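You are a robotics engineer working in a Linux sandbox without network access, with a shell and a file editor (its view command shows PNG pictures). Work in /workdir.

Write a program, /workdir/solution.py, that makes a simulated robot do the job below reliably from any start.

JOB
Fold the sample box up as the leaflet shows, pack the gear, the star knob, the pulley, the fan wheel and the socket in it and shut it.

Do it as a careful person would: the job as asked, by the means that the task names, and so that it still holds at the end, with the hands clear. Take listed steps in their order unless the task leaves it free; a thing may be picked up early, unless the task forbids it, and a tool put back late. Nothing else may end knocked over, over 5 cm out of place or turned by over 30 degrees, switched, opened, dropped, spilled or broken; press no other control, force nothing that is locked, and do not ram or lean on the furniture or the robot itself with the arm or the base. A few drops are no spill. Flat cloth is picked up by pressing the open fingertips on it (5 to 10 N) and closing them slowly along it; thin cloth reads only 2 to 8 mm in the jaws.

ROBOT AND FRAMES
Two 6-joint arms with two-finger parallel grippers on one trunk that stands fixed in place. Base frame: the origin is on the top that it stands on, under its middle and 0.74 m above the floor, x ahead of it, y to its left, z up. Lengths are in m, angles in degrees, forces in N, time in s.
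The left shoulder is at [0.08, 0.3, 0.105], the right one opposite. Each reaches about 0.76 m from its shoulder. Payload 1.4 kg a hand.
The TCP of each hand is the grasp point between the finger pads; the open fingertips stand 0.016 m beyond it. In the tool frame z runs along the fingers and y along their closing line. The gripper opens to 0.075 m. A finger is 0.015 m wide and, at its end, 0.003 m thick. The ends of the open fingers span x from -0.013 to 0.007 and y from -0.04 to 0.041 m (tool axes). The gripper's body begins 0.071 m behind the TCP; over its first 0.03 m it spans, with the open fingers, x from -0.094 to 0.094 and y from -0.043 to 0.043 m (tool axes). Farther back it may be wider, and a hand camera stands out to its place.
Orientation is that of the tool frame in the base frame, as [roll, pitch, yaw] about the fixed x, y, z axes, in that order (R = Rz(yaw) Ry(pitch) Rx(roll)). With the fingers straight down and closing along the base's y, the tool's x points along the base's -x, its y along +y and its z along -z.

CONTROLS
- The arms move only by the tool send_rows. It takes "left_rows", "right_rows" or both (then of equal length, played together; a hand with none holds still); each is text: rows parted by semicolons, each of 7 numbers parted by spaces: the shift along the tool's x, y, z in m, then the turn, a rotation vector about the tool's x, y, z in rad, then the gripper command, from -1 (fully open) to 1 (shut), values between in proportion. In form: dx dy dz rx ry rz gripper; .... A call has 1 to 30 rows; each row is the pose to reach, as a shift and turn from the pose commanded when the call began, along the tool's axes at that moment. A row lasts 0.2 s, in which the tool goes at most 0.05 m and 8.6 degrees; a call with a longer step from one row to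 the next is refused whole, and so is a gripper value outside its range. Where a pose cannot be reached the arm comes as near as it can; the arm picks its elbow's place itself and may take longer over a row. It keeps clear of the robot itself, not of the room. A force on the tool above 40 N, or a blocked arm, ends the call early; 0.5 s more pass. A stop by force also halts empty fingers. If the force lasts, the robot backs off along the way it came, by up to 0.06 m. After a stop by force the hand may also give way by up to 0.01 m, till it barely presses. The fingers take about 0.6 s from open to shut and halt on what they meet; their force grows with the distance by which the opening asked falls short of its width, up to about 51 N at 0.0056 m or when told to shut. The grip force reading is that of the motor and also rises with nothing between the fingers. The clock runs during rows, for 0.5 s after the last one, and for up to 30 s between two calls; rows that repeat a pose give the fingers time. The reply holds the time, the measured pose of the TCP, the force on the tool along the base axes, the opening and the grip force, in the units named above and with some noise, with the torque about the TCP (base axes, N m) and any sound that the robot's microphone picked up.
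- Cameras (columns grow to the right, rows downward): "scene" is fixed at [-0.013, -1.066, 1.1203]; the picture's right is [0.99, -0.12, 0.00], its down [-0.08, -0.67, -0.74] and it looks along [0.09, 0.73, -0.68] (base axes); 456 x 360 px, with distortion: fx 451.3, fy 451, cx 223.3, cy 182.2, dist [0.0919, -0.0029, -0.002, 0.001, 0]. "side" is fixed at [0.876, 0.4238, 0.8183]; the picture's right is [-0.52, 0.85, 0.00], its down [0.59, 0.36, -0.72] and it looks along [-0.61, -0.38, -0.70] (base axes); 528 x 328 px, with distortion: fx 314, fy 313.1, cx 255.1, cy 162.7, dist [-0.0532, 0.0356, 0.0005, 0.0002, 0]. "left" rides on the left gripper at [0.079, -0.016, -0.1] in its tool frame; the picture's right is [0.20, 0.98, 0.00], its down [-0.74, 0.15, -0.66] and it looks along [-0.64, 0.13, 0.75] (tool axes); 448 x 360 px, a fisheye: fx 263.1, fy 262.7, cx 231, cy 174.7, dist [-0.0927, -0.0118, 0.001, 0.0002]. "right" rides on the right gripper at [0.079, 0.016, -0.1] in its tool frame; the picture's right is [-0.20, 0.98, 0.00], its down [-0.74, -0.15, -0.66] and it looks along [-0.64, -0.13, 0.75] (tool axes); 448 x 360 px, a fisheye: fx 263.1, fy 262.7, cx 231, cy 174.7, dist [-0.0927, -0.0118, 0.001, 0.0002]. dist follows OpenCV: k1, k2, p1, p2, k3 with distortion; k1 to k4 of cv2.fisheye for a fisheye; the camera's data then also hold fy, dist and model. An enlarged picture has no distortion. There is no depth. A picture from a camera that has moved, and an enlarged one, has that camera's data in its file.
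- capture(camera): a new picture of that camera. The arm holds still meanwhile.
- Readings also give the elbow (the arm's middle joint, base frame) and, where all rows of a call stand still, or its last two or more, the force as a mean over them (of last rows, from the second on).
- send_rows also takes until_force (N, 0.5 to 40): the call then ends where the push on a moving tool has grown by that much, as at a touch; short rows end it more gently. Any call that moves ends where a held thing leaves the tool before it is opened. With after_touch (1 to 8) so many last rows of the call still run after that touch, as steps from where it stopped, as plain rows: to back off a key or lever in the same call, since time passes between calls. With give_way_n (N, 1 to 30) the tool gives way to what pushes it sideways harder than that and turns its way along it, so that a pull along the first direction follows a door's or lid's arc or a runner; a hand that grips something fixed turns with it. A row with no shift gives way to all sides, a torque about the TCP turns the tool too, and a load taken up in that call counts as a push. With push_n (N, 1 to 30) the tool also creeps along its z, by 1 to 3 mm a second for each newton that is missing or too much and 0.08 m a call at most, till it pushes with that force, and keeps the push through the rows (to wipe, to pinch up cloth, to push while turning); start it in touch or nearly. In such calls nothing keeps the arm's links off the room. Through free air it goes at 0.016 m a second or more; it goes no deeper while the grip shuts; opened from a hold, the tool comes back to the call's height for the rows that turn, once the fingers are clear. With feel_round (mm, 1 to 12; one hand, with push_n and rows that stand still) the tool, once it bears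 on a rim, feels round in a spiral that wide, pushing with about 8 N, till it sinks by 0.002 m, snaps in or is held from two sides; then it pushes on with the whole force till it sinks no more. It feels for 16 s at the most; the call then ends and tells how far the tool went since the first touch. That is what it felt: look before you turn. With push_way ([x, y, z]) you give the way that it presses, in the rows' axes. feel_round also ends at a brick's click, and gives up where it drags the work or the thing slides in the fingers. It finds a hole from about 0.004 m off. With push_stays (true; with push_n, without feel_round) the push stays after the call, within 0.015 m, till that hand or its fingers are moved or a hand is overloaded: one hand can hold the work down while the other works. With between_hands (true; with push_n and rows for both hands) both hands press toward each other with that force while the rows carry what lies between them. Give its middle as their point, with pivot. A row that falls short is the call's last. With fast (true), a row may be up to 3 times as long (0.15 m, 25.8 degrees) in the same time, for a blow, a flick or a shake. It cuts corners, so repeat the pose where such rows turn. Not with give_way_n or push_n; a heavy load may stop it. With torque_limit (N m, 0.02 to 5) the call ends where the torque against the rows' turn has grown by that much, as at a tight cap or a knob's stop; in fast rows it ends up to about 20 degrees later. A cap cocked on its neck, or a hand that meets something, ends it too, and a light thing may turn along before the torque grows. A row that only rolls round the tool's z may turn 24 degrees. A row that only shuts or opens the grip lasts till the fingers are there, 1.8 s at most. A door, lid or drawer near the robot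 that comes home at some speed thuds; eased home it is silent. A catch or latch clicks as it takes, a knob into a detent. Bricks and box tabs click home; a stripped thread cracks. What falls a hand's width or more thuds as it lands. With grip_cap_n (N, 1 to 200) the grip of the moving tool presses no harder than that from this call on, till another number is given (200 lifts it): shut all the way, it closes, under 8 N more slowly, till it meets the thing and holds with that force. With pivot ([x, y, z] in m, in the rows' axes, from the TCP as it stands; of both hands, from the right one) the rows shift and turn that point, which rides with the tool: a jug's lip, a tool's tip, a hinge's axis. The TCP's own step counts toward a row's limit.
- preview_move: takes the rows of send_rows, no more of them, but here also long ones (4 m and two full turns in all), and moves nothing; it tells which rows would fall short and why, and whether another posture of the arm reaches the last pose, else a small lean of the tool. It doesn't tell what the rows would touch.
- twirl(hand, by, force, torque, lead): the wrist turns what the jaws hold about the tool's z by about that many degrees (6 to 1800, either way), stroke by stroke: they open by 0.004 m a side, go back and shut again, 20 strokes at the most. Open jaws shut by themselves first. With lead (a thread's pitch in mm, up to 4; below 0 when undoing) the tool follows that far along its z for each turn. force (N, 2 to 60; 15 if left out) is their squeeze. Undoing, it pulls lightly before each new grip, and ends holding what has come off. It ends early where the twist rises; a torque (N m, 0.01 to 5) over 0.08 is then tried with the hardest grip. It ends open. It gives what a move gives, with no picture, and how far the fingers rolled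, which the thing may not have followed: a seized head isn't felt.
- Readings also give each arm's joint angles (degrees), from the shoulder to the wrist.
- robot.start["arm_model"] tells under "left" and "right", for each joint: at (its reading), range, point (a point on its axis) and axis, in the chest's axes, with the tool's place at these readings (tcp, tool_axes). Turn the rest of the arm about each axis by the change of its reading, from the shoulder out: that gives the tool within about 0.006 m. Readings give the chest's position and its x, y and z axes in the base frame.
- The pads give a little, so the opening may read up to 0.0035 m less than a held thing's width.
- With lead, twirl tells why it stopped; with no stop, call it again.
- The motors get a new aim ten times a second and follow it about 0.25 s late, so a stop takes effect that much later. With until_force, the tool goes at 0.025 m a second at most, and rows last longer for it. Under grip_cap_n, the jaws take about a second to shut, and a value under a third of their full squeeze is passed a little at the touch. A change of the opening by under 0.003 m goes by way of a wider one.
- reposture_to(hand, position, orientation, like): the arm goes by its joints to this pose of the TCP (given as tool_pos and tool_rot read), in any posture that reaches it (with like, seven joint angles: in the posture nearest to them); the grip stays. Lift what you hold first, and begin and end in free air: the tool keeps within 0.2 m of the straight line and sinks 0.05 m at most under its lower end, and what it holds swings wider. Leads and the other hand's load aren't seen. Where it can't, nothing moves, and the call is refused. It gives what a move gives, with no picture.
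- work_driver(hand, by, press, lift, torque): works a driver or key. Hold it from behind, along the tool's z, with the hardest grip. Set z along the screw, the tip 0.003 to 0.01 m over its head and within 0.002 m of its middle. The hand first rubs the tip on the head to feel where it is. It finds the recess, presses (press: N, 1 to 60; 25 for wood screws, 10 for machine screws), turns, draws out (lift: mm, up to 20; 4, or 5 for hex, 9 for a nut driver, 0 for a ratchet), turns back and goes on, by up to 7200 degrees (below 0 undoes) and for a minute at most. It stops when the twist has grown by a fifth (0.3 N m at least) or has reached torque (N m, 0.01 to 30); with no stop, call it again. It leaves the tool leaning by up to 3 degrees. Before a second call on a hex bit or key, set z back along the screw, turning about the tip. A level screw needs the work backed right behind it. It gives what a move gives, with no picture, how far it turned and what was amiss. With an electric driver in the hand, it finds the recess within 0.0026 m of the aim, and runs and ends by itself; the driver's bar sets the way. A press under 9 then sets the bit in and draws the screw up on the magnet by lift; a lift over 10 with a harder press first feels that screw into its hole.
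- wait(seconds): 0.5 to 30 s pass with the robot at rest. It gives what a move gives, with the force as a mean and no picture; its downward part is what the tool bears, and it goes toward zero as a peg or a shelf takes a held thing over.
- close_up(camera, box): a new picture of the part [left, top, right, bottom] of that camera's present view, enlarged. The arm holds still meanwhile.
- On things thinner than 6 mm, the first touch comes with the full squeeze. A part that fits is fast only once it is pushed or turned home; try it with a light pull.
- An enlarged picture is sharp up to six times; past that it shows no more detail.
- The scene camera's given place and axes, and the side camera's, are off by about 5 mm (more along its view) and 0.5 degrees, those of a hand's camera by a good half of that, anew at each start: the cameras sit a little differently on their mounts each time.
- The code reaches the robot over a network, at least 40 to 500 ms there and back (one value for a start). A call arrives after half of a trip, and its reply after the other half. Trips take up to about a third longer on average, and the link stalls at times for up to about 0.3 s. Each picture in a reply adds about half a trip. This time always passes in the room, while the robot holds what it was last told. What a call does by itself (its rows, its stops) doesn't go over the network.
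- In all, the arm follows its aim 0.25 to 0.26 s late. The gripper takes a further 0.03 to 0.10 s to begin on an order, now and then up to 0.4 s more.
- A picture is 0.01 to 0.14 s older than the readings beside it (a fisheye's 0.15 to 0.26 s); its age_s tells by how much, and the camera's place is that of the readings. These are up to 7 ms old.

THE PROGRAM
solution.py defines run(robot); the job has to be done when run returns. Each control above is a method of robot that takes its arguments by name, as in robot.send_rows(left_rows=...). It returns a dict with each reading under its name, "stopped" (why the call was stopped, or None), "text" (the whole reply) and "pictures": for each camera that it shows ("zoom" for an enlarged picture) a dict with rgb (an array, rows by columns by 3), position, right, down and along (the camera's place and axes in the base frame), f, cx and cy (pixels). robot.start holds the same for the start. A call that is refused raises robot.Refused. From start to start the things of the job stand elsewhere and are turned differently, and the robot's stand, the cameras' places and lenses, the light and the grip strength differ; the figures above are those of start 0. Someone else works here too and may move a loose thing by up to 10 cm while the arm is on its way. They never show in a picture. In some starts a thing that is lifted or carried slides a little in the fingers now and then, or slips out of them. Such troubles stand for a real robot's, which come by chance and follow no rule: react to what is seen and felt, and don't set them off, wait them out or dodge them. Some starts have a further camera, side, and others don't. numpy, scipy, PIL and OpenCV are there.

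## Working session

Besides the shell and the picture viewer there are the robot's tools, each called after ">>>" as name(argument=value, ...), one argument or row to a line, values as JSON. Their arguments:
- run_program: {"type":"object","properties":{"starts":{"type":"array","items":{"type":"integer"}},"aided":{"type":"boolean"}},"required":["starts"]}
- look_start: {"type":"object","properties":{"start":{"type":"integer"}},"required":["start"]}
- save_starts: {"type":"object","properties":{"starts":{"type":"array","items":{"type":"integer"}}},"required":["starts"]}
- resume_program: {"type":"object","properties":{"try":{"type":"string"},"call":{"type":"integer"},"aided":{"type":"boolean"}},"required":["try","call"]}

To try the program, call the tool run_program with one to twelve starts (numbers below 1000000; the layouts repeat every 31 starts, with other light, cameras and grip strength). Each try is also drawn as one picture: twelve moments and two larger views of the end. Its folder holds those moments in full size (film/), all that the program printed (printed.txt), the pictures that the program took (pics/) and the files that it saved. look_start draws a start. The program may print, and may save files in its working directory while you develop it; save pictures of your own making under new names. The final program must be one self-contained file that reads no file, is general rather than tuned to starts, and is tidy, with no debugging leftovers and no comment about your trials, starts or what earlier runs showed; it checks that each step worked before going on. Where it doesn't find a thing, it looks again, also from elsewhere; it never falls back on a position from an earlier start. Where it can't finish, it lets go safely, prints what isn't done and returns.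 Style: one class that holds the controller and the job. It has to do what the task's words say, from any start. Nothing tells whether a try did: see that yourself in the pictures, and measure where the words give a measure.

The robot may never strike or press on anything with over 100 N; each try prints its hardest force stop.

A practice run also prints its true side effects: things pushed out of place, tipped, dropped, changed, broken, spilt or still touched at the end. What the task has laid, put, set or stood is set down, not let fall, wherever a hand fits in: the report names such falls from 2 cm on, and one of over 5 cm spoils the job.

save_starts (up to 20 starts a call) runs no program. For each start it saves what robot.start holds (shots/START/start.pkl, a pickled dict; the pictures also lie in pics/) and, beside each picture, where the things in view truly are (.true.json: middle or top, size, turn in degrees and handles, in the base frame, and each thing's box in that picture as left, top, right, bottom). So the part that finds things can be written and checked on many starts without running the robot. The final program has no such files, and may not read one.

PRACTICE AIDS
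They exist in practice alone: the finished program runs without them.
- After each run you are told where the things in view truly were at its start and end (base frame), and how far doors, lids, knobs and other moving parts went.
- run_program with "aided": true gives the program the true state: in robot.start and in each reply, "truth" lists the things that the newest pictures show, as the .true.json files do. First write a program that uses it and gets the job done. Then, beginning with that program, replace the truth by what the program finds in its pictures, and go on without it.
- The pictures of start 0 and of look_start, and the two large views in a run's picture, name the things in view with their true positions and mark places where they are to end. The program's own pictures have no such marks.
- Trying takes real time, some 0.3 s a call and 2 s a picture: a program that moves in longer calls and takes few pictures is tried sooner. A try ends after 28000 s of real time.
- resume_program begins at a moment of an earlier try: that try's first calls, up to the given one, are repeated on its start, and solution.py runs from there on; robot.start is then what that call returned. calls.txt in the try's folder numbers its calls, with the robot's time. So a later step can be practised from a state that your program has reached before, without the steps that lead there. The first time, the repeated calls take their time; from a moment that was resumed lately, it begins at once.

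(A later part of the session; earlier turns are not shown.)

```bash
cd /workdir && cat src/f_pack.py src/g_job.py
```

```text
    # ------------------------------------------------------------ packing

    def support(self, point):
        """The height of what lies under a point."""
        if np.abs(apply(inv(self.box), point)[:2]).max() < 80:
            return CARD
        return BOARD_HEIGHT * (cv2.pointPolygonTest(self.board, tuple(map(float, point[:2])), True) > 0)

    def spot_part(self, name, views, middle, radius):
        """Notes where a part is, if it shows within a radius."""
        part, clear = find_part(views, name, middle, radius, max(1.5, radius / 90))
        if clear > (0.15 if name == 'gear' else 0.3):
            middle = np.r_[part.place[:2], self.support(part.place)]
            self.parts[name] = find_part(views, name, middle, 20, 1.5)[0]
            return True
        return False

    def seek_part(self, name):
        """Looks for a part where it was last seen, then on the board and all over the table, from ever more places."""
        last, board = self.parts[name].place, np.r_[self.board.mean(0), BOARD_HEIGHT]
        for middle in (last, board, self.box[:3, 3], (board + self.box[:3, 3]) / 2):
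            if self.spot_part(name, [self.look_at(middle)], middle, 160):
                return
        for hand in HANDS:
            self.park(hand)
        if not self.spot_part(name, [self.shoot(camera) for camera in self.fixed], np.array([250, 150, 0]), 400):
            raise Trouble(f'the {name} was not found')

    def packed(self, name):
        x, y, _ = apply(inv(self.box), self.parts[name].place)
        return abs(x) < 56 and -41 < y < 46

    def pack(self, name):
        """Takes a part from where it lies and sets it down at its spot in the box."""
        def lying():
            part = self.parts[name]
            return apply(inv(self.box), part.place), part.yaw - bearing(self.box[:, 0])

        def over(point, turn, lean, height, width):
            return Way(tool(point + (2.5 + 6 * sin(lean) + height) * Z, leaning(turn + 180, lean), heading(turn)), width)

        (place, yaw), spot = lying(), np.array([*SPOTS[name], CARD])
        turns = yaw + np.arange(0, 360, 90 if name == 'socket' else 20)
        scene, leans = [self.obstacles([name])], (0, 12, 24, 36)
        picks = self.rate([Option(abs(lean - 12) / 80, hand, [over(place, turn, lean, h, 66) for h in (58, 0)], (turn, lean))
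                           for hand, turn, lean in product(HANDS, turns, leans)], scene)
        puts = self.rate([Option(0, hand, [over(spot, turn, lean, h, 48) for h in (58, 0)], (turn, lean))
                          for hand, turn, lean in product(HANDS, range(0, 360, 15), leans)], scene)
        pairs = []
        for pick, put in product(picks, puts):
            swing, tilt = np.abs((np.subtract(pick.option.choice, put.option.choice) + 180) % 360 - 180)
            if pick.option.hand == put.option.hand and tilt < 15:
                pairs.append((min(pick.merit, put.merit + 0.4) + put.merit / 4 - swing / 900 - tilt / 30, pick.option, put.option))
        if not pairs:
            raise Trouble('no posture was found for the arm')
        merit, pick, put = max(pairs, key=lambda pair: pair[0])
        yield Plan(merit, pick, None, {})
        hand, (turn, lean), planned = pick.hand, pick.choice, self.parts[name].place
        if not self.spot_part(name, [self.shoot(hand)], planned, 30) or np.linalg.norm(self.parts[name].place - planned) > 15:
            self.seek_part(name)
            raise Trouble(f'the {name} has been moved')
        place, now = lying()
        turn += ((now - yaw + 90) % 180 - 90) * (name == 'socket')
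        self.follow(hand, [over(place, turn, lean, height, 66) for height in (35, 6, 0)], speed=12)
        self.grip(hand, 0, CARRY_GRIP, dwell=4)
        self.note('picked', hand)
        self.load = name
        self.follow(hand, [over(place, turn, lean, 58, 0)], dwell=0)
        self.check_load(hand)
        self.clear_away(OTHER[hand], put)
        self.approach(hand, put.ways[0]._replace(width=0))
        self.check_load(hand)
        self.follow(hand, [over(spot, *put.choice, height + 20 * abs(sin(lean - put.choice[1])), 0) for height in (8, 0.5)], speed=10)
        self.parts[name], self.load, width = Part(apply(self.box, spot), 0), None, self.width(hand) + 11
        self.note('put', hand)
        self.grip(hand, width, CARRY_GRIP)
        self.follow(hand, [over(spot, *put.choice, height, width) for height in (20, 65)])
        if not self.spot_part(name, [self.shoot(hand)], self.parts[name].place, 30):
            self.seek_part(name)

    def check_load(self, hand):
        if self.width(hand) < 20:
            raise Trouble(f'the {self.load} is not in the hand')

    # ------------------------------------------------------------ the job

    def inside(self, box):
        """How far the box's middle is from the table's edge."""
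        return self.edge - self.outward @ box[:3, 3]

    def askew(self, box):
        """How far the box's front is from facing the table's edge."""
        return abs(bearing(-self.outward @ box[:3, :3] @ spin(2, np.pi / 2)))

    def edge_stations(self, inside):
        """Poses with the box's front toward the table's edge, those that both arms reach best first."""
        along = cross(Z, self.outward)
        middle = self.outward * (self.edge - inside) + along * (along @ WORK_MIDDLE)
        return [flat_pose(*(middle + along * shift)[:2], bearing(along)) for shift in sorted(range(-180, 181, 30), key=abs)]

    def table_stations(self, yaws):
        """Poses with the tray on the table."""
        shifts = sorted(product(range(-60, 61, 30), range(-90, 31, 30)), key=np.linalg.norm)
        stations = [flat_pose(*(WORK_MIDDLE[:2] + (10, -15) + shift), yaw) for shift, yaw in product(shifts, yaws)]
        return [box for box in stations if self.inside(box) > 68]

    def board_gap(self, goal):
        """How near the card comes to the board on its way to a pose."""
        poses = panel_poses({**self.folds, 'floor': 0.0})
        dots = np.vstack([apply(poses[name], DOTS[name][::3]) for name in PANELS])
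        points = np.vstack([apply(blend(self.box, goal, t), dots[dots[:, 2] < 35]) for t in (0.25, 0.5, 0.75, 1)])[:, :2]
        outward = unit(self.board + np.roll(self.board, 1, 0) - 2 * self.board.mean(0))
        return (points @ outward.T - (self.board * outward).sum(1)).max(1).min()

    def rehearse(self, station, tasks):
        """The least merit of the plans that would bring the box to a station and do the tasks there."""
        trial, merit = copy(self), 1.0
        trial.folds, trial.holder = dict(self.folds), None
        try:
            if station is not self.box:
                merit = min(self.board_gap(station) / 15, next(trial.slide(station)).merit + 0.2)
                trial.box, trial.folds['floor'], trial.parts = station, 0.0, self.parts_with_box_at(station)
            for task in tasks:
                while merit > 0 and not task.done(trial):
                    plan = next(task.step(trial))
                    merit = min(merit, plan.merit + 0.3)
                    trial.folds.update(plan.result)
                    if not plan.result or plan.mishaps:
                        break
        except Trouble:
            return 0
        return merit

    def parts_with_box_at(self, box):
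        return {name: part._replace(place=apply(box @ inv(self.box), part.place)) if self.packed(name) else part
                for name, part in self.parts.items()}

    def best_station(self, stations, tasks):
        best, best_merit = None, 0
        for rank, station in enumerate(stations):
            if best_merit > 0.6 - rank / 25:
                break
            merit = self.rehearse(station, tasks)
            self.note(f'station {station[:2, 3]} {bearing(station[:, 0]):.0f} merit {merit:.2f}')
            if merit > best_merit:
                best, best_merit = station, merit
        if best is None:
            raise Trouble('no place was found to work at')
        return best

    def perform(self, step):
        """Does one step and looks at what came of it, also when it is cut short."""
        plan = next(step)
        self.take_up(plan)
        before = {name: self.folds[name] for name in plan.result}
        others = [{**before, **mishap} for mishap in plan.mishaps] or [
            {name: angle * most / max(plan.result.values()) for name, angle in plan.result.items()} for most in range(0, 112, 3)]
        try:
            next(step, None)
        except Trouble:
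            self.back_off()
            self.look([before] + others)
            raise
        self.folds.update(plan.result)
        self.look([] if self.locked >= set(plan.result) else [plan.result, before] + others)

    def work_through(self, tasks, stations=lambda: [], suits=lambda: True):
        """Does tasks in turn, each till it is seen to be done, first moving the box to where they can be done."""
        settled = False
        for k, task in enumerate(tasks):
            for attempt in range(7):
                if task.done(self):
                    break
                self.whim = 0.06 * max(0, attempt - 1)
                try:
                    if not (settled and suits()) and stations():
                        station = self.best_station(([self.box] if suits() else []) + stations(), tasks[k:])
                        if station is not self.box:
                            self.perform(self.slide(station))
                        settled = True
                    if suits():
                        self.perform(task.step(self))
                except Trouble as trouble:
                    print(f'{task.what}: {trouble}')
                    settled = False
                    self.back_off()
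            if not task.done(self):
                raise Trouble(f'could not {task.what}')
            self.mark(task.what)

    def stages(self):
        """The job in the leaflet's order: tasks, the stations to do them at, and whether the box's pose suits them."""
        def lift(name):
            return Task(f'lift the {name}', lambda job: job.prise(name), lambda job: job.folds[name] >= LIFTED)

        def fold(name, top, seconds, least):
            return Task(f'fold the {name}', lambda job: job.stand_up(name, top, seconds), lambda job: job.folds[name] >= least)

        def ear(name, top, least):
            return Task(f'fold the {name}', lambda job: job.fold_ear(name, top), lambda job: job.folds[name] >= least)

        def pack(name):
            return Task(f'pack the {name}', lambda job: job.pack(name), lambda job: job.packed(name))

        def at_edge(inside, leeway):
            return abs(self.inside(self.box) - inside) < leeway and self.askew(self.box) < leeway

        def on_table():
            return self.folds['floor'] < 5 and self.inside(self.box) > 55

        near, far = sorted(('left side', 'right side'), key=lambda name: np.linalg.norm(apply(self.box, PANELS[name].hinge)))
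        wings = ('left lid wing', 'right lid wing')
        front = [ear('right front ear', 135, 64), ear('left front ear', 135, 64),
                 Task('crease the inner wall', BoxPacker.crease_front, lambda job: job.folds['wall top'] > 35),
                 Task('raise the front wall', BoxPacker.raise_front, lambda job: job.folds['front wall'] > 32),
                 Task('roll the inner wall home', BoxPacker.roll_front, lambda job: 'inner wall' in job.locked)]
        back = Task('fold the back wall', BoxPacker.fold_back, lambda job: job.folds['back wall'] > 25)
        shut = Task('shut the lid', BoxPacker.shut_lid, lambda job: job.folds['back wall'] + job.folds['lid'] > 175)
        return [([fold(far, 147, 12, 78)],),
                ([fold(near, 147, 12, 78)], lambda: self.edge_stations(101)),
                (front, lambda: self.edge_stations(101), lambda: at_edge(101, 7)),
                ([ear('left back ear', 145, 72), ear('right back ear', 145, 72), back] + [lift(name) for name in (*wings, 'lid flap')]
                 + [fold(name, 162, 3, 84) for name in wings] + [fold('lid flap', 102, 1, 42)],
                 lambda: self.edge_stations(12), lambda: self.folds['floor'] > 25 or at_edge(15, 20)),
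                ([pack(name) for name in SPOTS], lambda: self.table_stations((0, 40, 80)), on_table),
                ([shut], lambda: self.table_stations((0, -15, 15)), on_table)]

    def do_job(self):
        try:
            self.survey()
            for stage in self.stages():
                self.work_through(*stage)
        except Trouble as trouble:
            print(f'Not finished: {trouble}.')
        self.back_off()
        for hand in HANDS:
            self.park(hand)


def run(robot):
    BoxPacker(robot).do_job()
```

```bash
cd /workdir && cat src/d_look.py devbot.py mock.py
```

```text
    # ------------------------------------------------------------ looking

    def camera(self, name):
        return self.eye(name, self.joints(name) if name in HANDS else None, self.arms, self.mounts)

    @staticmethod
    def eye(camera, q, arms, mounts):
        return mounts[camera] if q is None else forward(arms[camera], q) @ mounts[camera]

    def view_of(self, camera, picture):
        balls = [FIXED_BALLS]
        for hand in HANDS:
            arm = np.c_[self.balls(hand), RADII + 3]
            balls.append(arm if hand != camera else arm[(BALLS[:, 0] < 3) | (BALLS[:, 3] > -90)])
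            for side in (1, -1):
                finger = (FINGER_BALLS[:, :3] + self.width(hand) / 2 * Y) * (1, side, 1)
                balls.append(np.c_[apply(forward(self.arms[hand], self.joints(hand)), finger), FINGER_BALLS[:, 3]])
        return make_view(picture, self.camera(camera), self.greys[camera], np.vstack(balls))

    def shoot(self, camera, points=None):
        """A new view. That of a fixed camera is enlarged around the points, if there are any."""
        if camera in HANDS or points is None:
            return self.view_of(camera, self.call('capture', camera=camera)['pictures'][camera])
        lens = self.lenses[camera]
        size = np.array(lens['rgb'].shape[1::-1])
        uv = pixels(View(lens, self.mounts[camera], *[None] * 4), points)
        half = size / 2 * np.clip(((np.ptp(uv, axis=0) + 14) / size).max(), 1 / 6, 1)
        middle = np.clip((uv.min(0) + uv.max(0)) / 2, half, size - half)
        frame = [int(round(n)) for n in (*middle - half, *middle + half)]
        return self.view_of(camera, self.call('close_up', camera=camera, box=frame)['pictures']['zoom'])

    def corners(self):
        return np.vstack([apply(T, p.outline) for T, p in zip(placed(self.box, self.folds), PANELS.values())])

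    def box_views(self, zoom=True):
        """Views of the box from the fixed cameras and from the hands that face it. An arm that presses is bent."""
        corners = self.corners()
        facing = [hand for hand in HANDS if not self.aim[hand].force.any()
                  and (unit(apply(inv(self.camera(hand)), corners))[:, 2] > 0.75).mean() > 0.12]
        return [self.shoot(camera, corners if zoom else None) for camera in self.fixed + facing]

    def slack(self):
        """How far each fold may differ from what is believed."""
        slack = {name: 0.1 if abs(angle) < 3 or name in self.locked else 3 for name, angle in self.folds.items()}
        if self.folds['floor'] > 3:
            slack['back wall'] = 0.1
        return slack

    def best_fit(self, views, guesses):
        fits = [fit_box(views, guess, self.folds, self.slack(), (16, 10, 6, 4, 3)) for guess in guesses]
        return max(fits, key=lambda fit: fit[2])

    def survey(self):
        """Finds the flat blank and calibrates on it, then finds the table's edge, the board and the parts."""
        for attempt in range(3):
            views = [self.look_at(WORK_MIDDLE + y * Y, 400) for y in (-120, 120) if attempt]
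            for hand in HANDS:
                self.park(hand)
            self.box = find_blank(views + [self.shoot(camera) for camera in self.fixed])
            shots = self.photograph_blank()
            if self.calibrate(shots):
                break
        else:
            raise Trouble('the flat box was not found')
        views = [view._replace(pose=self.eye(camera, q, self.arms, self.mounts)) for camera, q, view in shots]
        self.outward, self.edge = find_table_edge(views, self.box)
        self.board = find_board(views)
        if self.board is None:
            raise Trouble('the board with the parts was not found')
        middle = np.r_[self.board.mean(0), BOARD_HEIGHT]
        views = [self.look_at(middle)] + [self.shoot(camera, np.c_[self.board, np.zeros(4)]) for camera in self.fixed]
        self.board = find_board(views)
        self.parts = {name: find_part(views, name, middle, 150, 2)[0] for name in SPOTS}

    def viewpoint(self, hand, target, lean, slant, roll, distance):
        """The hand's pose that shows a point past the fingers."""
        out = unit((target - FOOT[hand]) * (1, 1, 0))
        R = tool((0, 0, 0), out * lean + cross(Z, out) * slant * SIGN[hand] - Z, -out)[:3, :3] @ spin(2, np.radians(roll * SIGN[hand]))
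        return pose(R, target - R @ (np.array([79, 0, -116]) + unit((-0.36, 0, 0.93)) * distance))

    def look_at(self, target, distance=320):
        """A view of a point of the base frame from the hand that gets there best."""
        options = [Option(lean / 3 + abs(roll) / 300 + np.linalg.norm(target - FOOT[hand]) / 1000, hand,
                          [Way(inv(self.box) @ self.viewpoint(hand, target, lean, 0, roll, distance), OPEN)], None)
                   for hand, lean, roll in product(HANDS, (0, 0.25, 0.5, 0.8), (0, 45, -45, 90, -90))]
        option = self.alone(options, [self.obstacles()], {}).work
        self.let_go()
        self.clear_away(OTHER[option.hand], option)
        self.approach(option.hand, option.ways[0])
        return self.shoot(option.hand)

    def photograph_blank(self):
        """Shots (camera, its arm's joint angles, view) of the flat blank from postures that differ widely."""
        shots = []
        for hand in HANDS:
            goals = [self.viewpoint(hand, apply(self.box, (0, y, 0)), *posture) for y, *posture in product(
                (-40, 40), (0, 0.3, 0.6, 0.9), (-0.6, -0.3, 0, 0.3, 0.6), range(-100, 101, 40), (230, 270, 320))]
            q = inverse(self.arms[hand], np.array(goals))
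            q = q[(self.comfort(hand, q, OPEN, self.obstacles())[0] > 0.5) & (np.array(goals)[:, 2, 3] > 55)]
            heights = forward(self.arms[hand], q)[:, 2, 3]
            chosen = [self.joints(hand)]
            for _ in range(8 if len(q) else 0):
                chosen.append(q[(cdist(q, chosen).min(1) - heights / 200).argmax()])
            for posture in sorted(chosen[1:], key=lambda q: q[5]):
                if self.route(hand, posture, OPEN):
                    self.travel(hand, forward(self.arms[hand], posture), OPEN)
                    shots.append((hand, self.joints(hand), self.shoot(hand)))
            self.park(hand)
        around = np.vstack([self.corners() + 40 * heading(a) for a in (0, 90, 180, 270)])
        return shots + [(camera, None, self.shoot(camera, points)) for camera in self.fixed for points in (around, None)]

    def sightings(self, shots):
        """Where the shots show the blank and the fingers: (camera, joint angles, thing, its pose in the camera, weights)."""
        def weights(information, *least):
            spread = inv(information + np.diag(np.repeat([1e-3, 10], 3))) + np.diag(np.repeat(least, 3) ** 2)
            return np.linalg.cholesky(inv(spread)).T

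        sightings = []
        for camera, q, view in shots:
            guesses = likely_poses([view], self.folds, self.box[:3, 3], 64, bearing(self.box[:, 0]) + np.arange(-9, 10, 3))
            fits = [fit_outline(view, blank_edges, guess, (16, 12, 9, 6, 4, 3, 3)) for guess in guesses[:2] + [self.box]]
            blank, information, count = max(fits, key=lambda fit: fit[2])
            if count > 35:
                sightings.append((camera, q, 'blank', inv(view.pose) @ blank, weights(information / 4, 0.6, 0.003 if camera in HANDS else 0.015)))
        for hand in HANDS:
            views = [view for camera, _, view in shots if camera == hand]
            if views:
                light = np.max([cv2.GaussianBlur(np.float32(view.picture['rgb']).mean(-1), (0, 0), 0.6) for view in views], 0)
                view = views[0]._replace(pose=self.mounts[hand], card=-light / np.median(light))
                fingers, information, count = fit_outline(view, finger_edges, np.eye(4), (7, 5, 3, 2, 2))
                if count > 28:
                    sightings.append((hand, np.zeros(6), 'fingers', inv(view.pose) @ fingers, weights(information * 2, 0.3, 0.002)))
        return sightings

    def calibrate(self, shots):
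        """Fits the arms, the cameras' mounts and the blank's pose to the shots, if they agree.

        An arm's joints have offsets, and its foot is shifted and tilted; the errors about cancel at its first posture.
        """
        sightings, cameras = self.sightings(shots), list(self.mounts)
        doubt = np.concatenate([[0.005, 0.012, 0.01, 0.06, 0.04, 0.06, 15, 8, 8, 0.006, 0.005, 0.002] * 2, [20, 20, 3]]
                               + [np.array([5, 5, 9, 0.009, 0.009, 0.009]) * (0.4 if camera in HANDS else 1) for camera in cameras])

        def unpack(x):
            arms = {hand: Arm(SIGN[hand], NOMINAL[hand].foot @ nudge(v[6:] + FOOT_TILT), v[:6])
                    for hand, v in zip(HANDS, x[:24].reshape(2, 12))}
            mounts = {camera: self.mounts[camera] @ nudge(v) for camera, v in zip(cameras, x[27:].reshape(-1, 6))}
            return arms, self.box @ flat_pose(*x[24:27]), mounts

        def misses(scaled):
            arms, box, mounts = unpack(scaled * doubt)
            rows = [scaled] + [((forward(arms[hand], q) - forward(NOMINAL[hand], q)) @ TIP_TO_TCP)[:3, 3] / 2
                               for hand, q in self.first_postures.items()]
            for camera, q, thing, sighted, weights in sightings:
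                miss = inv(self.eye(camera, q, arms, mounts) @ sighted) @ box if thing == 'blank' else inv(mounts[camera] @ sighted)
                rows.append(weights @ np.r_[miss[:3, 3], to_rotvec(miss[:3, :3])])
            return np.concatenate(rows)

        fit = least_squares(misses, np.zeros(len(doubt)), loss='soft_l1', f_scale=3, max_nfev=12)
        fit = least_squares(misses, fit.x, loss='cauchy', f_scale=2.5, max_nfev=12)
        misfits = np.linalg.norm(fit.fun[len(doubt) + 6:].reshape(-1, 6), axis=1)
        agreeing = [sighting[0] for sighting, misfit in zip(sightings, misfits) if misfit < 7]
        self.note(f'calibration {len(shots)} {misfits} prior {np.linalg.norm(fit.x):.1f} {np.abs(fit.x).max():.1f}')
        if min(agreeing.count(hand) for hand in HANDS) < 4 or len(agreeing) < 0.7 * len(sightings) or np.abs(fit.x).max() > 7:
            return False
        self.arms, self.box, self.mounts = unpack(fit.x * doubt)
        for hand in HANDS:
            self.aim[hand] = self.aim[hand]._replace(pose=forward(self.arms[hand], inverse(NOMINAL[hand], self.commanded[hand])))
        return True

    def understand(self, views, outcomes):
        """Fits the box to the views and tells how well. Its folds are one of the outcomes, most likely the first."""
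        unsure = outcomes[0] if outcomes else {}
        box, folds, _ = fit_box(views, self.box, self.folds, {**self.slack(), **dict.fromkeys(unsure, 0.1)})
        if unsure:
            movers = [name for name, swings in zip(NAMES, SWINGS[:, np.isin(NAMES, list(unsure))]) if swings.any()]

            def likelihood(outcome):
                surprise = max(abs(outcome[name] - angle) for name, angle in unsure.items())
                return evidence(views, box, {**folds, **outcome}, movers) - min(6, surprise / 3)
            self.folds = {**self.folds, **max(outcomes, key=likelihood)}
        self.box, self.folds, share = fit_box(views, box, self.folds, self.slack(), (4, 3, 3))
        return share

    def look(self, outcomes=()):
        """Updates the box's pose and folds from new pictures. If it is not where it was, it is searched for."""
        before = self.box, self.folds
        for attempt in range(3):
            if self.understand(self.box_views(), outcomes) > 0.5:
                return
            self.box, self.folds = before
            if attempt:
                for hand in HANDS:
                    self.park(hand)
            views = self.box_views(zoom=False)
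            yaws = bearing(self.box[:, 0]) + np.arange(-60, 61, 4)
            self.box = self.best_fit(views, likely_poses(views, self.folds, self.box[:3, 3], 140, yaws))[0]
        raise Trouble('the box is not seen as it should be')
import os
os.environ.setdefault('OMP_NUM_THREADS','1');os.environ.setdefault('OPENBLAS_NUM_THREADS','1')
import sys,pickle,time,json,traceback
sys.path.insert(0,'/workdir')
from core import *
import core
cv2.setNumThreads(1)
np.set_printoptions(formatter={'float_kind':lambda v:'%.0f'%v if abs(v)>=20 else '%.1f'%v},linewidth=200)
def short(n): return ''.join(w[0] for w in n.split())
def slim(r): return {k:v for k,v in r.items() if k not in('pictures','truth','text','arm_model')}
def true_box(T,folds):
    "box pose (or None) and the folds that the truth T (dict by name) tells"
    T={k[11:]:t for k,t in T.items() if k.startswith('sample box')}
    ang={k:t['now'] for k,t in T.items() if 'now' in t}
    if '' not in T: return None,ang
    f={**folds,**ang};tilt=T['']['tilt'] if T['']['tilt']>2 and f['back wall']>10 and T['']['centre'][2]>.005 else 0.
    P=panel_poses({**f,'floor':tilt});A=[apply(P['floor'],(0,0,1.5))[:2]];B=[T['']['centre'][:2]];y0=T['']['yaw'];ang['floor']=tilt
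    if tilt>20 and f['lid']<5: ang['back wall']=tilt;ang['lid']=0.
    for k in('left side','right side','front wall','back wall'):
        if k in T: A.append(apply(P['floor'],PANELS[k].hinge)[:2]);B.append(T[k]['pivot'][:2])
    A=np.array(A);B=np.array(B)*1e3
    x=least_squares(lambda x:np.r_[((A@spin(2,np.radians(x[2]))[:2,:2].T+x[:2]-B)/.3).ravel(),(x[2]-y0)/.3],[*B[0],y0]).x
    if T['']['tilt']>1 and not tilt: ang['TILT']=T['']['tilt']
    return flat_pose(*x),ang
def errs(box,folds,tb,ang,least=3):
    o=''
    if tb is not None: D=inv(tb)@box;o='box %s %.1f '%(D[:2,3],bearing(D[:,0]))
    return o+' '.join('%s%+d'%(short(k),folds[k]-v) for k,v in ang.items() if k in folds and abs(folds[k]-v)>least)
class Stop(Exception): pass
class Dev(BoxPacker):
    cheat=False;quiet=True;notepics=True;until=None;tmax=1e9
    def __init__(s,robot,prev=None,n=None):
        s.n=0;s.log=[];s.looks=[];s.truth={};s.fresh={};s.seen={};s.t0=time.time();s.c0=time.process_time()
        if prev:
            s.robot=robot;L=pickle.load(open(f'/workdir/runs/{prev}/log.pkl','rb'));s.restore([l for l in L['calls'] if l['n']==n][0]['state']);s.n=n
            for h in HANDS:
                A=s.arms[h];q=inverse(A,s.aim[h].pose);T=forward(A,inverse(NOMINAL[h],s.commanded[h]))
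                if apart(forward(A,q+give(A,q,s.aim[h].force)),T)[0]>2: s.aim[h]=Way(T,s.reading[h+'_width']*1e3);print('aim reset',h)
        else:
            BoxPacker.__init__(s,robot);s.seen={t['name']:t for t in robot.start.get('truth') or []}
            s.log.append(dict(n=0,control='start',r=slim(robot.start),truth=robot.start.get('truth'),pics={c:{k:v for k,v in p.items() if k!='rgb'} for c,p in robot.start['pictures'].items()}))
    def state(s):
        d={k:v for k,v in s.__dict__.items() if k not in('robot','log','looks','t0','c0','lenses','reading','fresh','seen','cheat','notepics','until','tmax')}
        return pickle.dumps(d|dict(reading=slim(s.reading),lenses={c:{**p,'rgb':p['rgb'].shape} for c,p in s.lenses.items()}))
    def restore(s,state):
        s.__dict__.update(pickle.loads(state));s.lenses={c:{**p,'rgb':np.broadcast_to(np.uint8(0),p['rgb'])} for c,p in s.lenses.items()}
    def snap(s):
        if s.log: s.log[-1]['state']=s.state()
    def call(s,control,**a):
        if s.log and 'state' not in s.log[-1]: s.snap()
        if s.reading['time']>s.tmax: raise Stop
        r=BoxPacker.call(s,control,**a);s.n+=1
        s.fresh={t['name']:t for t in r.get('truth') or []}
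        if control in('capture','close_up'): s.seen.update(s.fresh)
        s.log.append(dict(n=s.n,control=control,camera=a.get('camera'),r=slim(s.reading),truth=r.get('truth') if control in('capture','close_up') else None,pics={c:{k:v for k,v in p.items() if k!='rgb'} for c,p in (r.get('pictures') or {}).items()}))
        for t in r['text'].split('\n'):
            if not t.startswith(('left_','right_','time','chest','left joints','right joints','stops so far')) and t.strip() and (control in('send_rows','wait') or 'command' in t or 'heard' in t or 'force' in t): print('  >>',s.n,t[:160])
        return r
    def save(s): s.snap();pickle.dump(dict(calls=s.log,looks=s.looks),open('log.pkl','wb'));print('end n %d t %.0f real %.0f cpu %.0f'%(s.n,s.reading['time'],time.time()-s.t0,time.process_time()-s.c0))
    def mark(s,t):
        s.last=t;s.snap();print('== MARK',s.n,t,'t=%.0f cpu=%.0f'%(s.reading['time'],time.process_time()-s.c0))
        if t==s.until: raise Stop
    def changes(s,T):
        tb,ang=true_box(T,{**s.folds,**s.truth});ch={k:v for k,v in ang.items() if abs(v-s.truth.get(k,0))>1.5};s.truth.update(ch);o=''
        if tb is not None and s.box is not None:
            D=inv(s.box)@tb
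            if apart(D,np.eye(4))[0]>2.5 or apart(D,np.eye(4))[1]>1.5: o='moved %s %.0f '%(D[:2,3],bearing(D[:,0]))
        return tb,ang,o+' '.join('%s=%d'%(short(k),v) for k,v in sorted(ch.items()))
    def look(s,*a,**k):
        rec=dict(n=s.n,state=s.state(),a=a,k=k);s.looks.append(rec);s.seen={};before=s.box;c=time.process_time();fail=None
        try:
            if s.cheat: s.share=s.understand(s.box_views(),a[0] if a else ())
            else: BoxPacker.look(s,*a,**k)
        except Trouble as e: fail=e
        now,s.box=s.box,before;tb,ang,o=s.changes(s.seen);s.box=now;rec.update(last=s.n,box=tb,folds=ang)
        print(s.n,'look',o,'| err',errs(s.box,s.folds,tb,ang),'share %.2f cpu %.1f'%(getattr(s,'share',0),time.process_time()-c))
        if s.cheat:
            if tb is not None: s.box=tb
            s.folds.update({k:v for k,v in ang.items() if k in PANELS})
        if fail: raise fail
    def understand(s,*a,**k):
        s.share=BoxPacker.understand(s,*a,**k);return s.share
    def survey(s):
        BoxPacker.survey(s);tb,ang,_=s.changes(s.seen);T=s.seen
        print('survey',errs(s.box,s.folds,tb,ang),'edge %.0f %.0f'%(bearing(s.outward),s.edge),'at',s.box[:2,3],'%.0f'%bearing(s.box[:,0]),s.fixed)
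        print('  offsets',*((np.degrees(s.arms[h].offsets),s.arms[h].foot[:3,3]-FOOT[h]) for h in HANDS))
        if 'sample board' in T: print('  board',s.board.mean(0)-np.array(T['sample board']['centre'][:2])*1e3,s.part_errs())
        s.mark('survey')
    def part_errs(s,names=None):
        return ' '.join('%s %s'%(short(k),p.place[:2]-np.array(s.seen[k]['centre'][:2])*1e3)+(' yaw %.0f'%((p.yaw-s.seen[k]['yaw']+90)%180-90) if k=='socket' else '') for k,p in s.parts.items() if k in s.seen and (not names or k in names))
    def spot_part(s,name,views,middle,radius):
        r=BoxPacker.spot_part(s,name,views,middle,radius);t=s.seen.get(name)
        print(s.n,'spot',name,r,s.part_errs([name]),t and ('in box %s z %s tilt %s'%(apply(inv(s.box),np.array(t['centre'])*1e3)[:2],t['foot_top_z'],t['tilt'])));return r
    def note(s,txt,hand=None,pic=True):
        o=''
        if hand:
            T=s.tip(hand);o='%s at %s lag %s F %s w %.1f '%(hand[0],T[:3,3],s.aimed(hand).pose[:3,3]-T[:3,3],np.array(s.reading[hand+'_ft_force'])@s.box[:3,:3],s.width(hand))
            if pic and s.notepics:
                c=s.fixed[-1];p=s.lenses[c];size=np.array(p['rgb'].shape[1::-1]);uv=pixels(View(p,s.mounts[c],*[None]*4),s.corners())
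                half=size/2*np.clip(((np.ptp(uv,axis=0)+14)/size).max(),1/6,1);mid=np.clip((uv.min(0)+uv.max(0))/2,half,size-half)
                s.call('close_up',camera=c,box=[int(round(n)) for n in(*mid-half,*mid+half)]);o+=s.changes(s.fresh)[2]
        print(s.n,txt,o)
    def take_up(s,plan):
        w,h=plan.work,plan.hold
        print('  plan %s m%.2f: %s %s'%(' '.join(map(short,plan.result)),plan.merit,w.hand[0],w.choice),'| %s %s %s'%(h.hand[0],h.choice,h.ways[1].pose[:2,3]) if h else '')
        BoxPacker.take_up(s,plan)
        if s.holder: print('  holder',s.holder[0],'z %.1f'%s.tip(s.holder)[2,3],'lean %.0f'%np.degrees(np.arccos(-s.tip(s.holder)[2,2])),'F',np.array(s.reading[s.holder+'_ft_force']))
    def go(s,first=0):
        out=sys.stdout
        if s.quiet: sys.stdout=open('dev.txt','w',buffering=1)
        s.end='?'
        try:
            if s.board is None: s.survey()
            for stage in s.stages()[first:]: s.work_through(*stage)
            s.end='DONE';s.back_off()
            for h in HANDS: s.park(h)
        except Stop: s.end='stopped'
        except Trouble as e: s.end='TROUBLE %s'%e
        except Exception as e: traceback.print_exc(file=sys.stdout);s.end='CRASH %r'%e
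        finally: print(s.end);s.save();sys.stdout=out;print(s.end,'after',getattr(s,'last',None))
def why(s,options,scenes,n=6):
    out=[]
    for o in options:
        q=inverse(s.arms[o.hand],s.box@np.array([w.pose for w in o.ways]))
        sc=[s.comfort(o.hand,q[k:k+1],o.ways[k].width,scenes[min(k,len(scenes)-1)])[0][0] for k in range(len(q))];k=int(np.argmin(sc))
        b=ball_centres(s.arms[o.hand],q[k]);low=b[:,2]-RADII
        out.append((min(sc),o.hand,o.choice,'way',k,np.degrees(q[k]).round(),'post %.0f low %.0f hand %.0f'%((np.hypot(b[:,0],b[:,1])-RADII-np.where(low<120,55,30)).min(),low.min(),hand_gap((s.box@o.ways[k].pose)[None],o.ways[k].width,scenes[min(k,len(scenes)-1)])[0]),np.round(sc,1)))
    for x in sorted(out,key=lambda x:-x[0])[:n]: print('     ',*x[1:])
from devbot import *
from scipy.spatial.transform import Rotation as Ro
class Refused(Exception): pass
class Mock:
    Refused=Refused
    def __init__(s,start):
        s.start=pickle.load(open(f'/workdir/shots/{start}/start.pkl','rb'));s.r={k:v for k,v in s.start.items() if k.startswith(('left','right','time'))};s.r.update(stopped=None,text='',heard='click, click',left_grasp_force=10,right_grasp_force=10);s.calls=0
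    def send_rows(s,**a):
        s.calls+=1
        for h in HANDS:
            if h+'_rows' not in a: continue
            T0=pose(Ro.from_euler('xyz',s.r[h+'_tool_rot'],degrees=True).as_matrix(),s.r[h+'_tool_pos']);P=np.eye(4);rows=[np.array(r.split(),float) for r in a[h+'_rows'].split(';')];assert len(rows)<=30
            for r in rows:
                T=nudge(r[:6]);d,w=apart(P,T);P=T
                if d>.05 or w>8.6: raise Refused(f'step {d} {w}')
            T=T0@T;s.r[h+'_tool_pos']=list(T[:3,3]);s.r[h+'_tool_rot']=list(Ro.from_matrix(T[:3,:3]).as_euler('xyz',degrees=True))
            cap=s.__dict__[h]=a.get('grip_cap_n',s.__dict__.get(h,200))
            s.r[h+'_width']=(1-r[6])*.0375 if r[6]<1 else {11:.068,13:.068,25:.002,CARRY_GRIP:.038}.get(cap,0)
        s.r['time']+=.2*len(rows)+.8;return dict(s.r)
    def wait(s,seconds): s.r['time']+=seconds;return dict(s.r)
class MockDev(Dev):
    pics=0;quiet=False
    def look(s,*a,**k): MockDev.pics+=3
    def note(s,txt,hand=None):
        if txt.startswith('station'): print('   ',txt)
    def snap(s): pass
    def save(s): print('end t %.0f calls %d pics %d cpu %.0f'%(s.robot.r['time'],s.robot.calls,MockDev.pics,time.process_time()-s.c0))
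    def shoot(s,*a): MockDev.pics+=1
    def spot_part(s,*a): return True
def truth0(start):
    tr={}
    for c in('scene','side','left','right'):
        f=f'/workdir/shots/{start}/pics/000_{c}.true.json'
        if os.path.exists(f): tr.update({t['name']:t for t in json.load(open(f))['things']})
    return tr
def setup(b,start):
    tr=truth0(start);b.box=true_box(tr,b.folds)[0]
    b.outward,b.edge={23:(heading(0),379.),30:(heading(0),475.)}.get(start,(heading(-45),325.))
    b.parts={k:Part(np.r_[np.array(t['centre'][:2])*1e3,8],t['yaw']) for k,t in tr.items() if k in SPOTS}
    t=tr.get('sample board') or dict(centre=np.mean([tr[k]['centre'] for k in SPOTS if k!='socket']+[tr['socket']['centre']]*2,0),yaw=tr['gear']['yaw']);b.board=np.float32(apply(flat_pose(*np.array(t['centre'][:2])*1e3,t['yaw']),[(85,125,0),(-85,125,0),(-85,-125,0),(85,-125,0)])[:,:2])
if __name__=='__main__':
    for st in map(int,sys.argv[1:]):
        m=Mock(st);b=MockDev(m);setup(b,st);print('START',st,b.box[:2,3],'%.0f'%bearing(b.box[:,0]));MockDev.pics=0;b.go()
```

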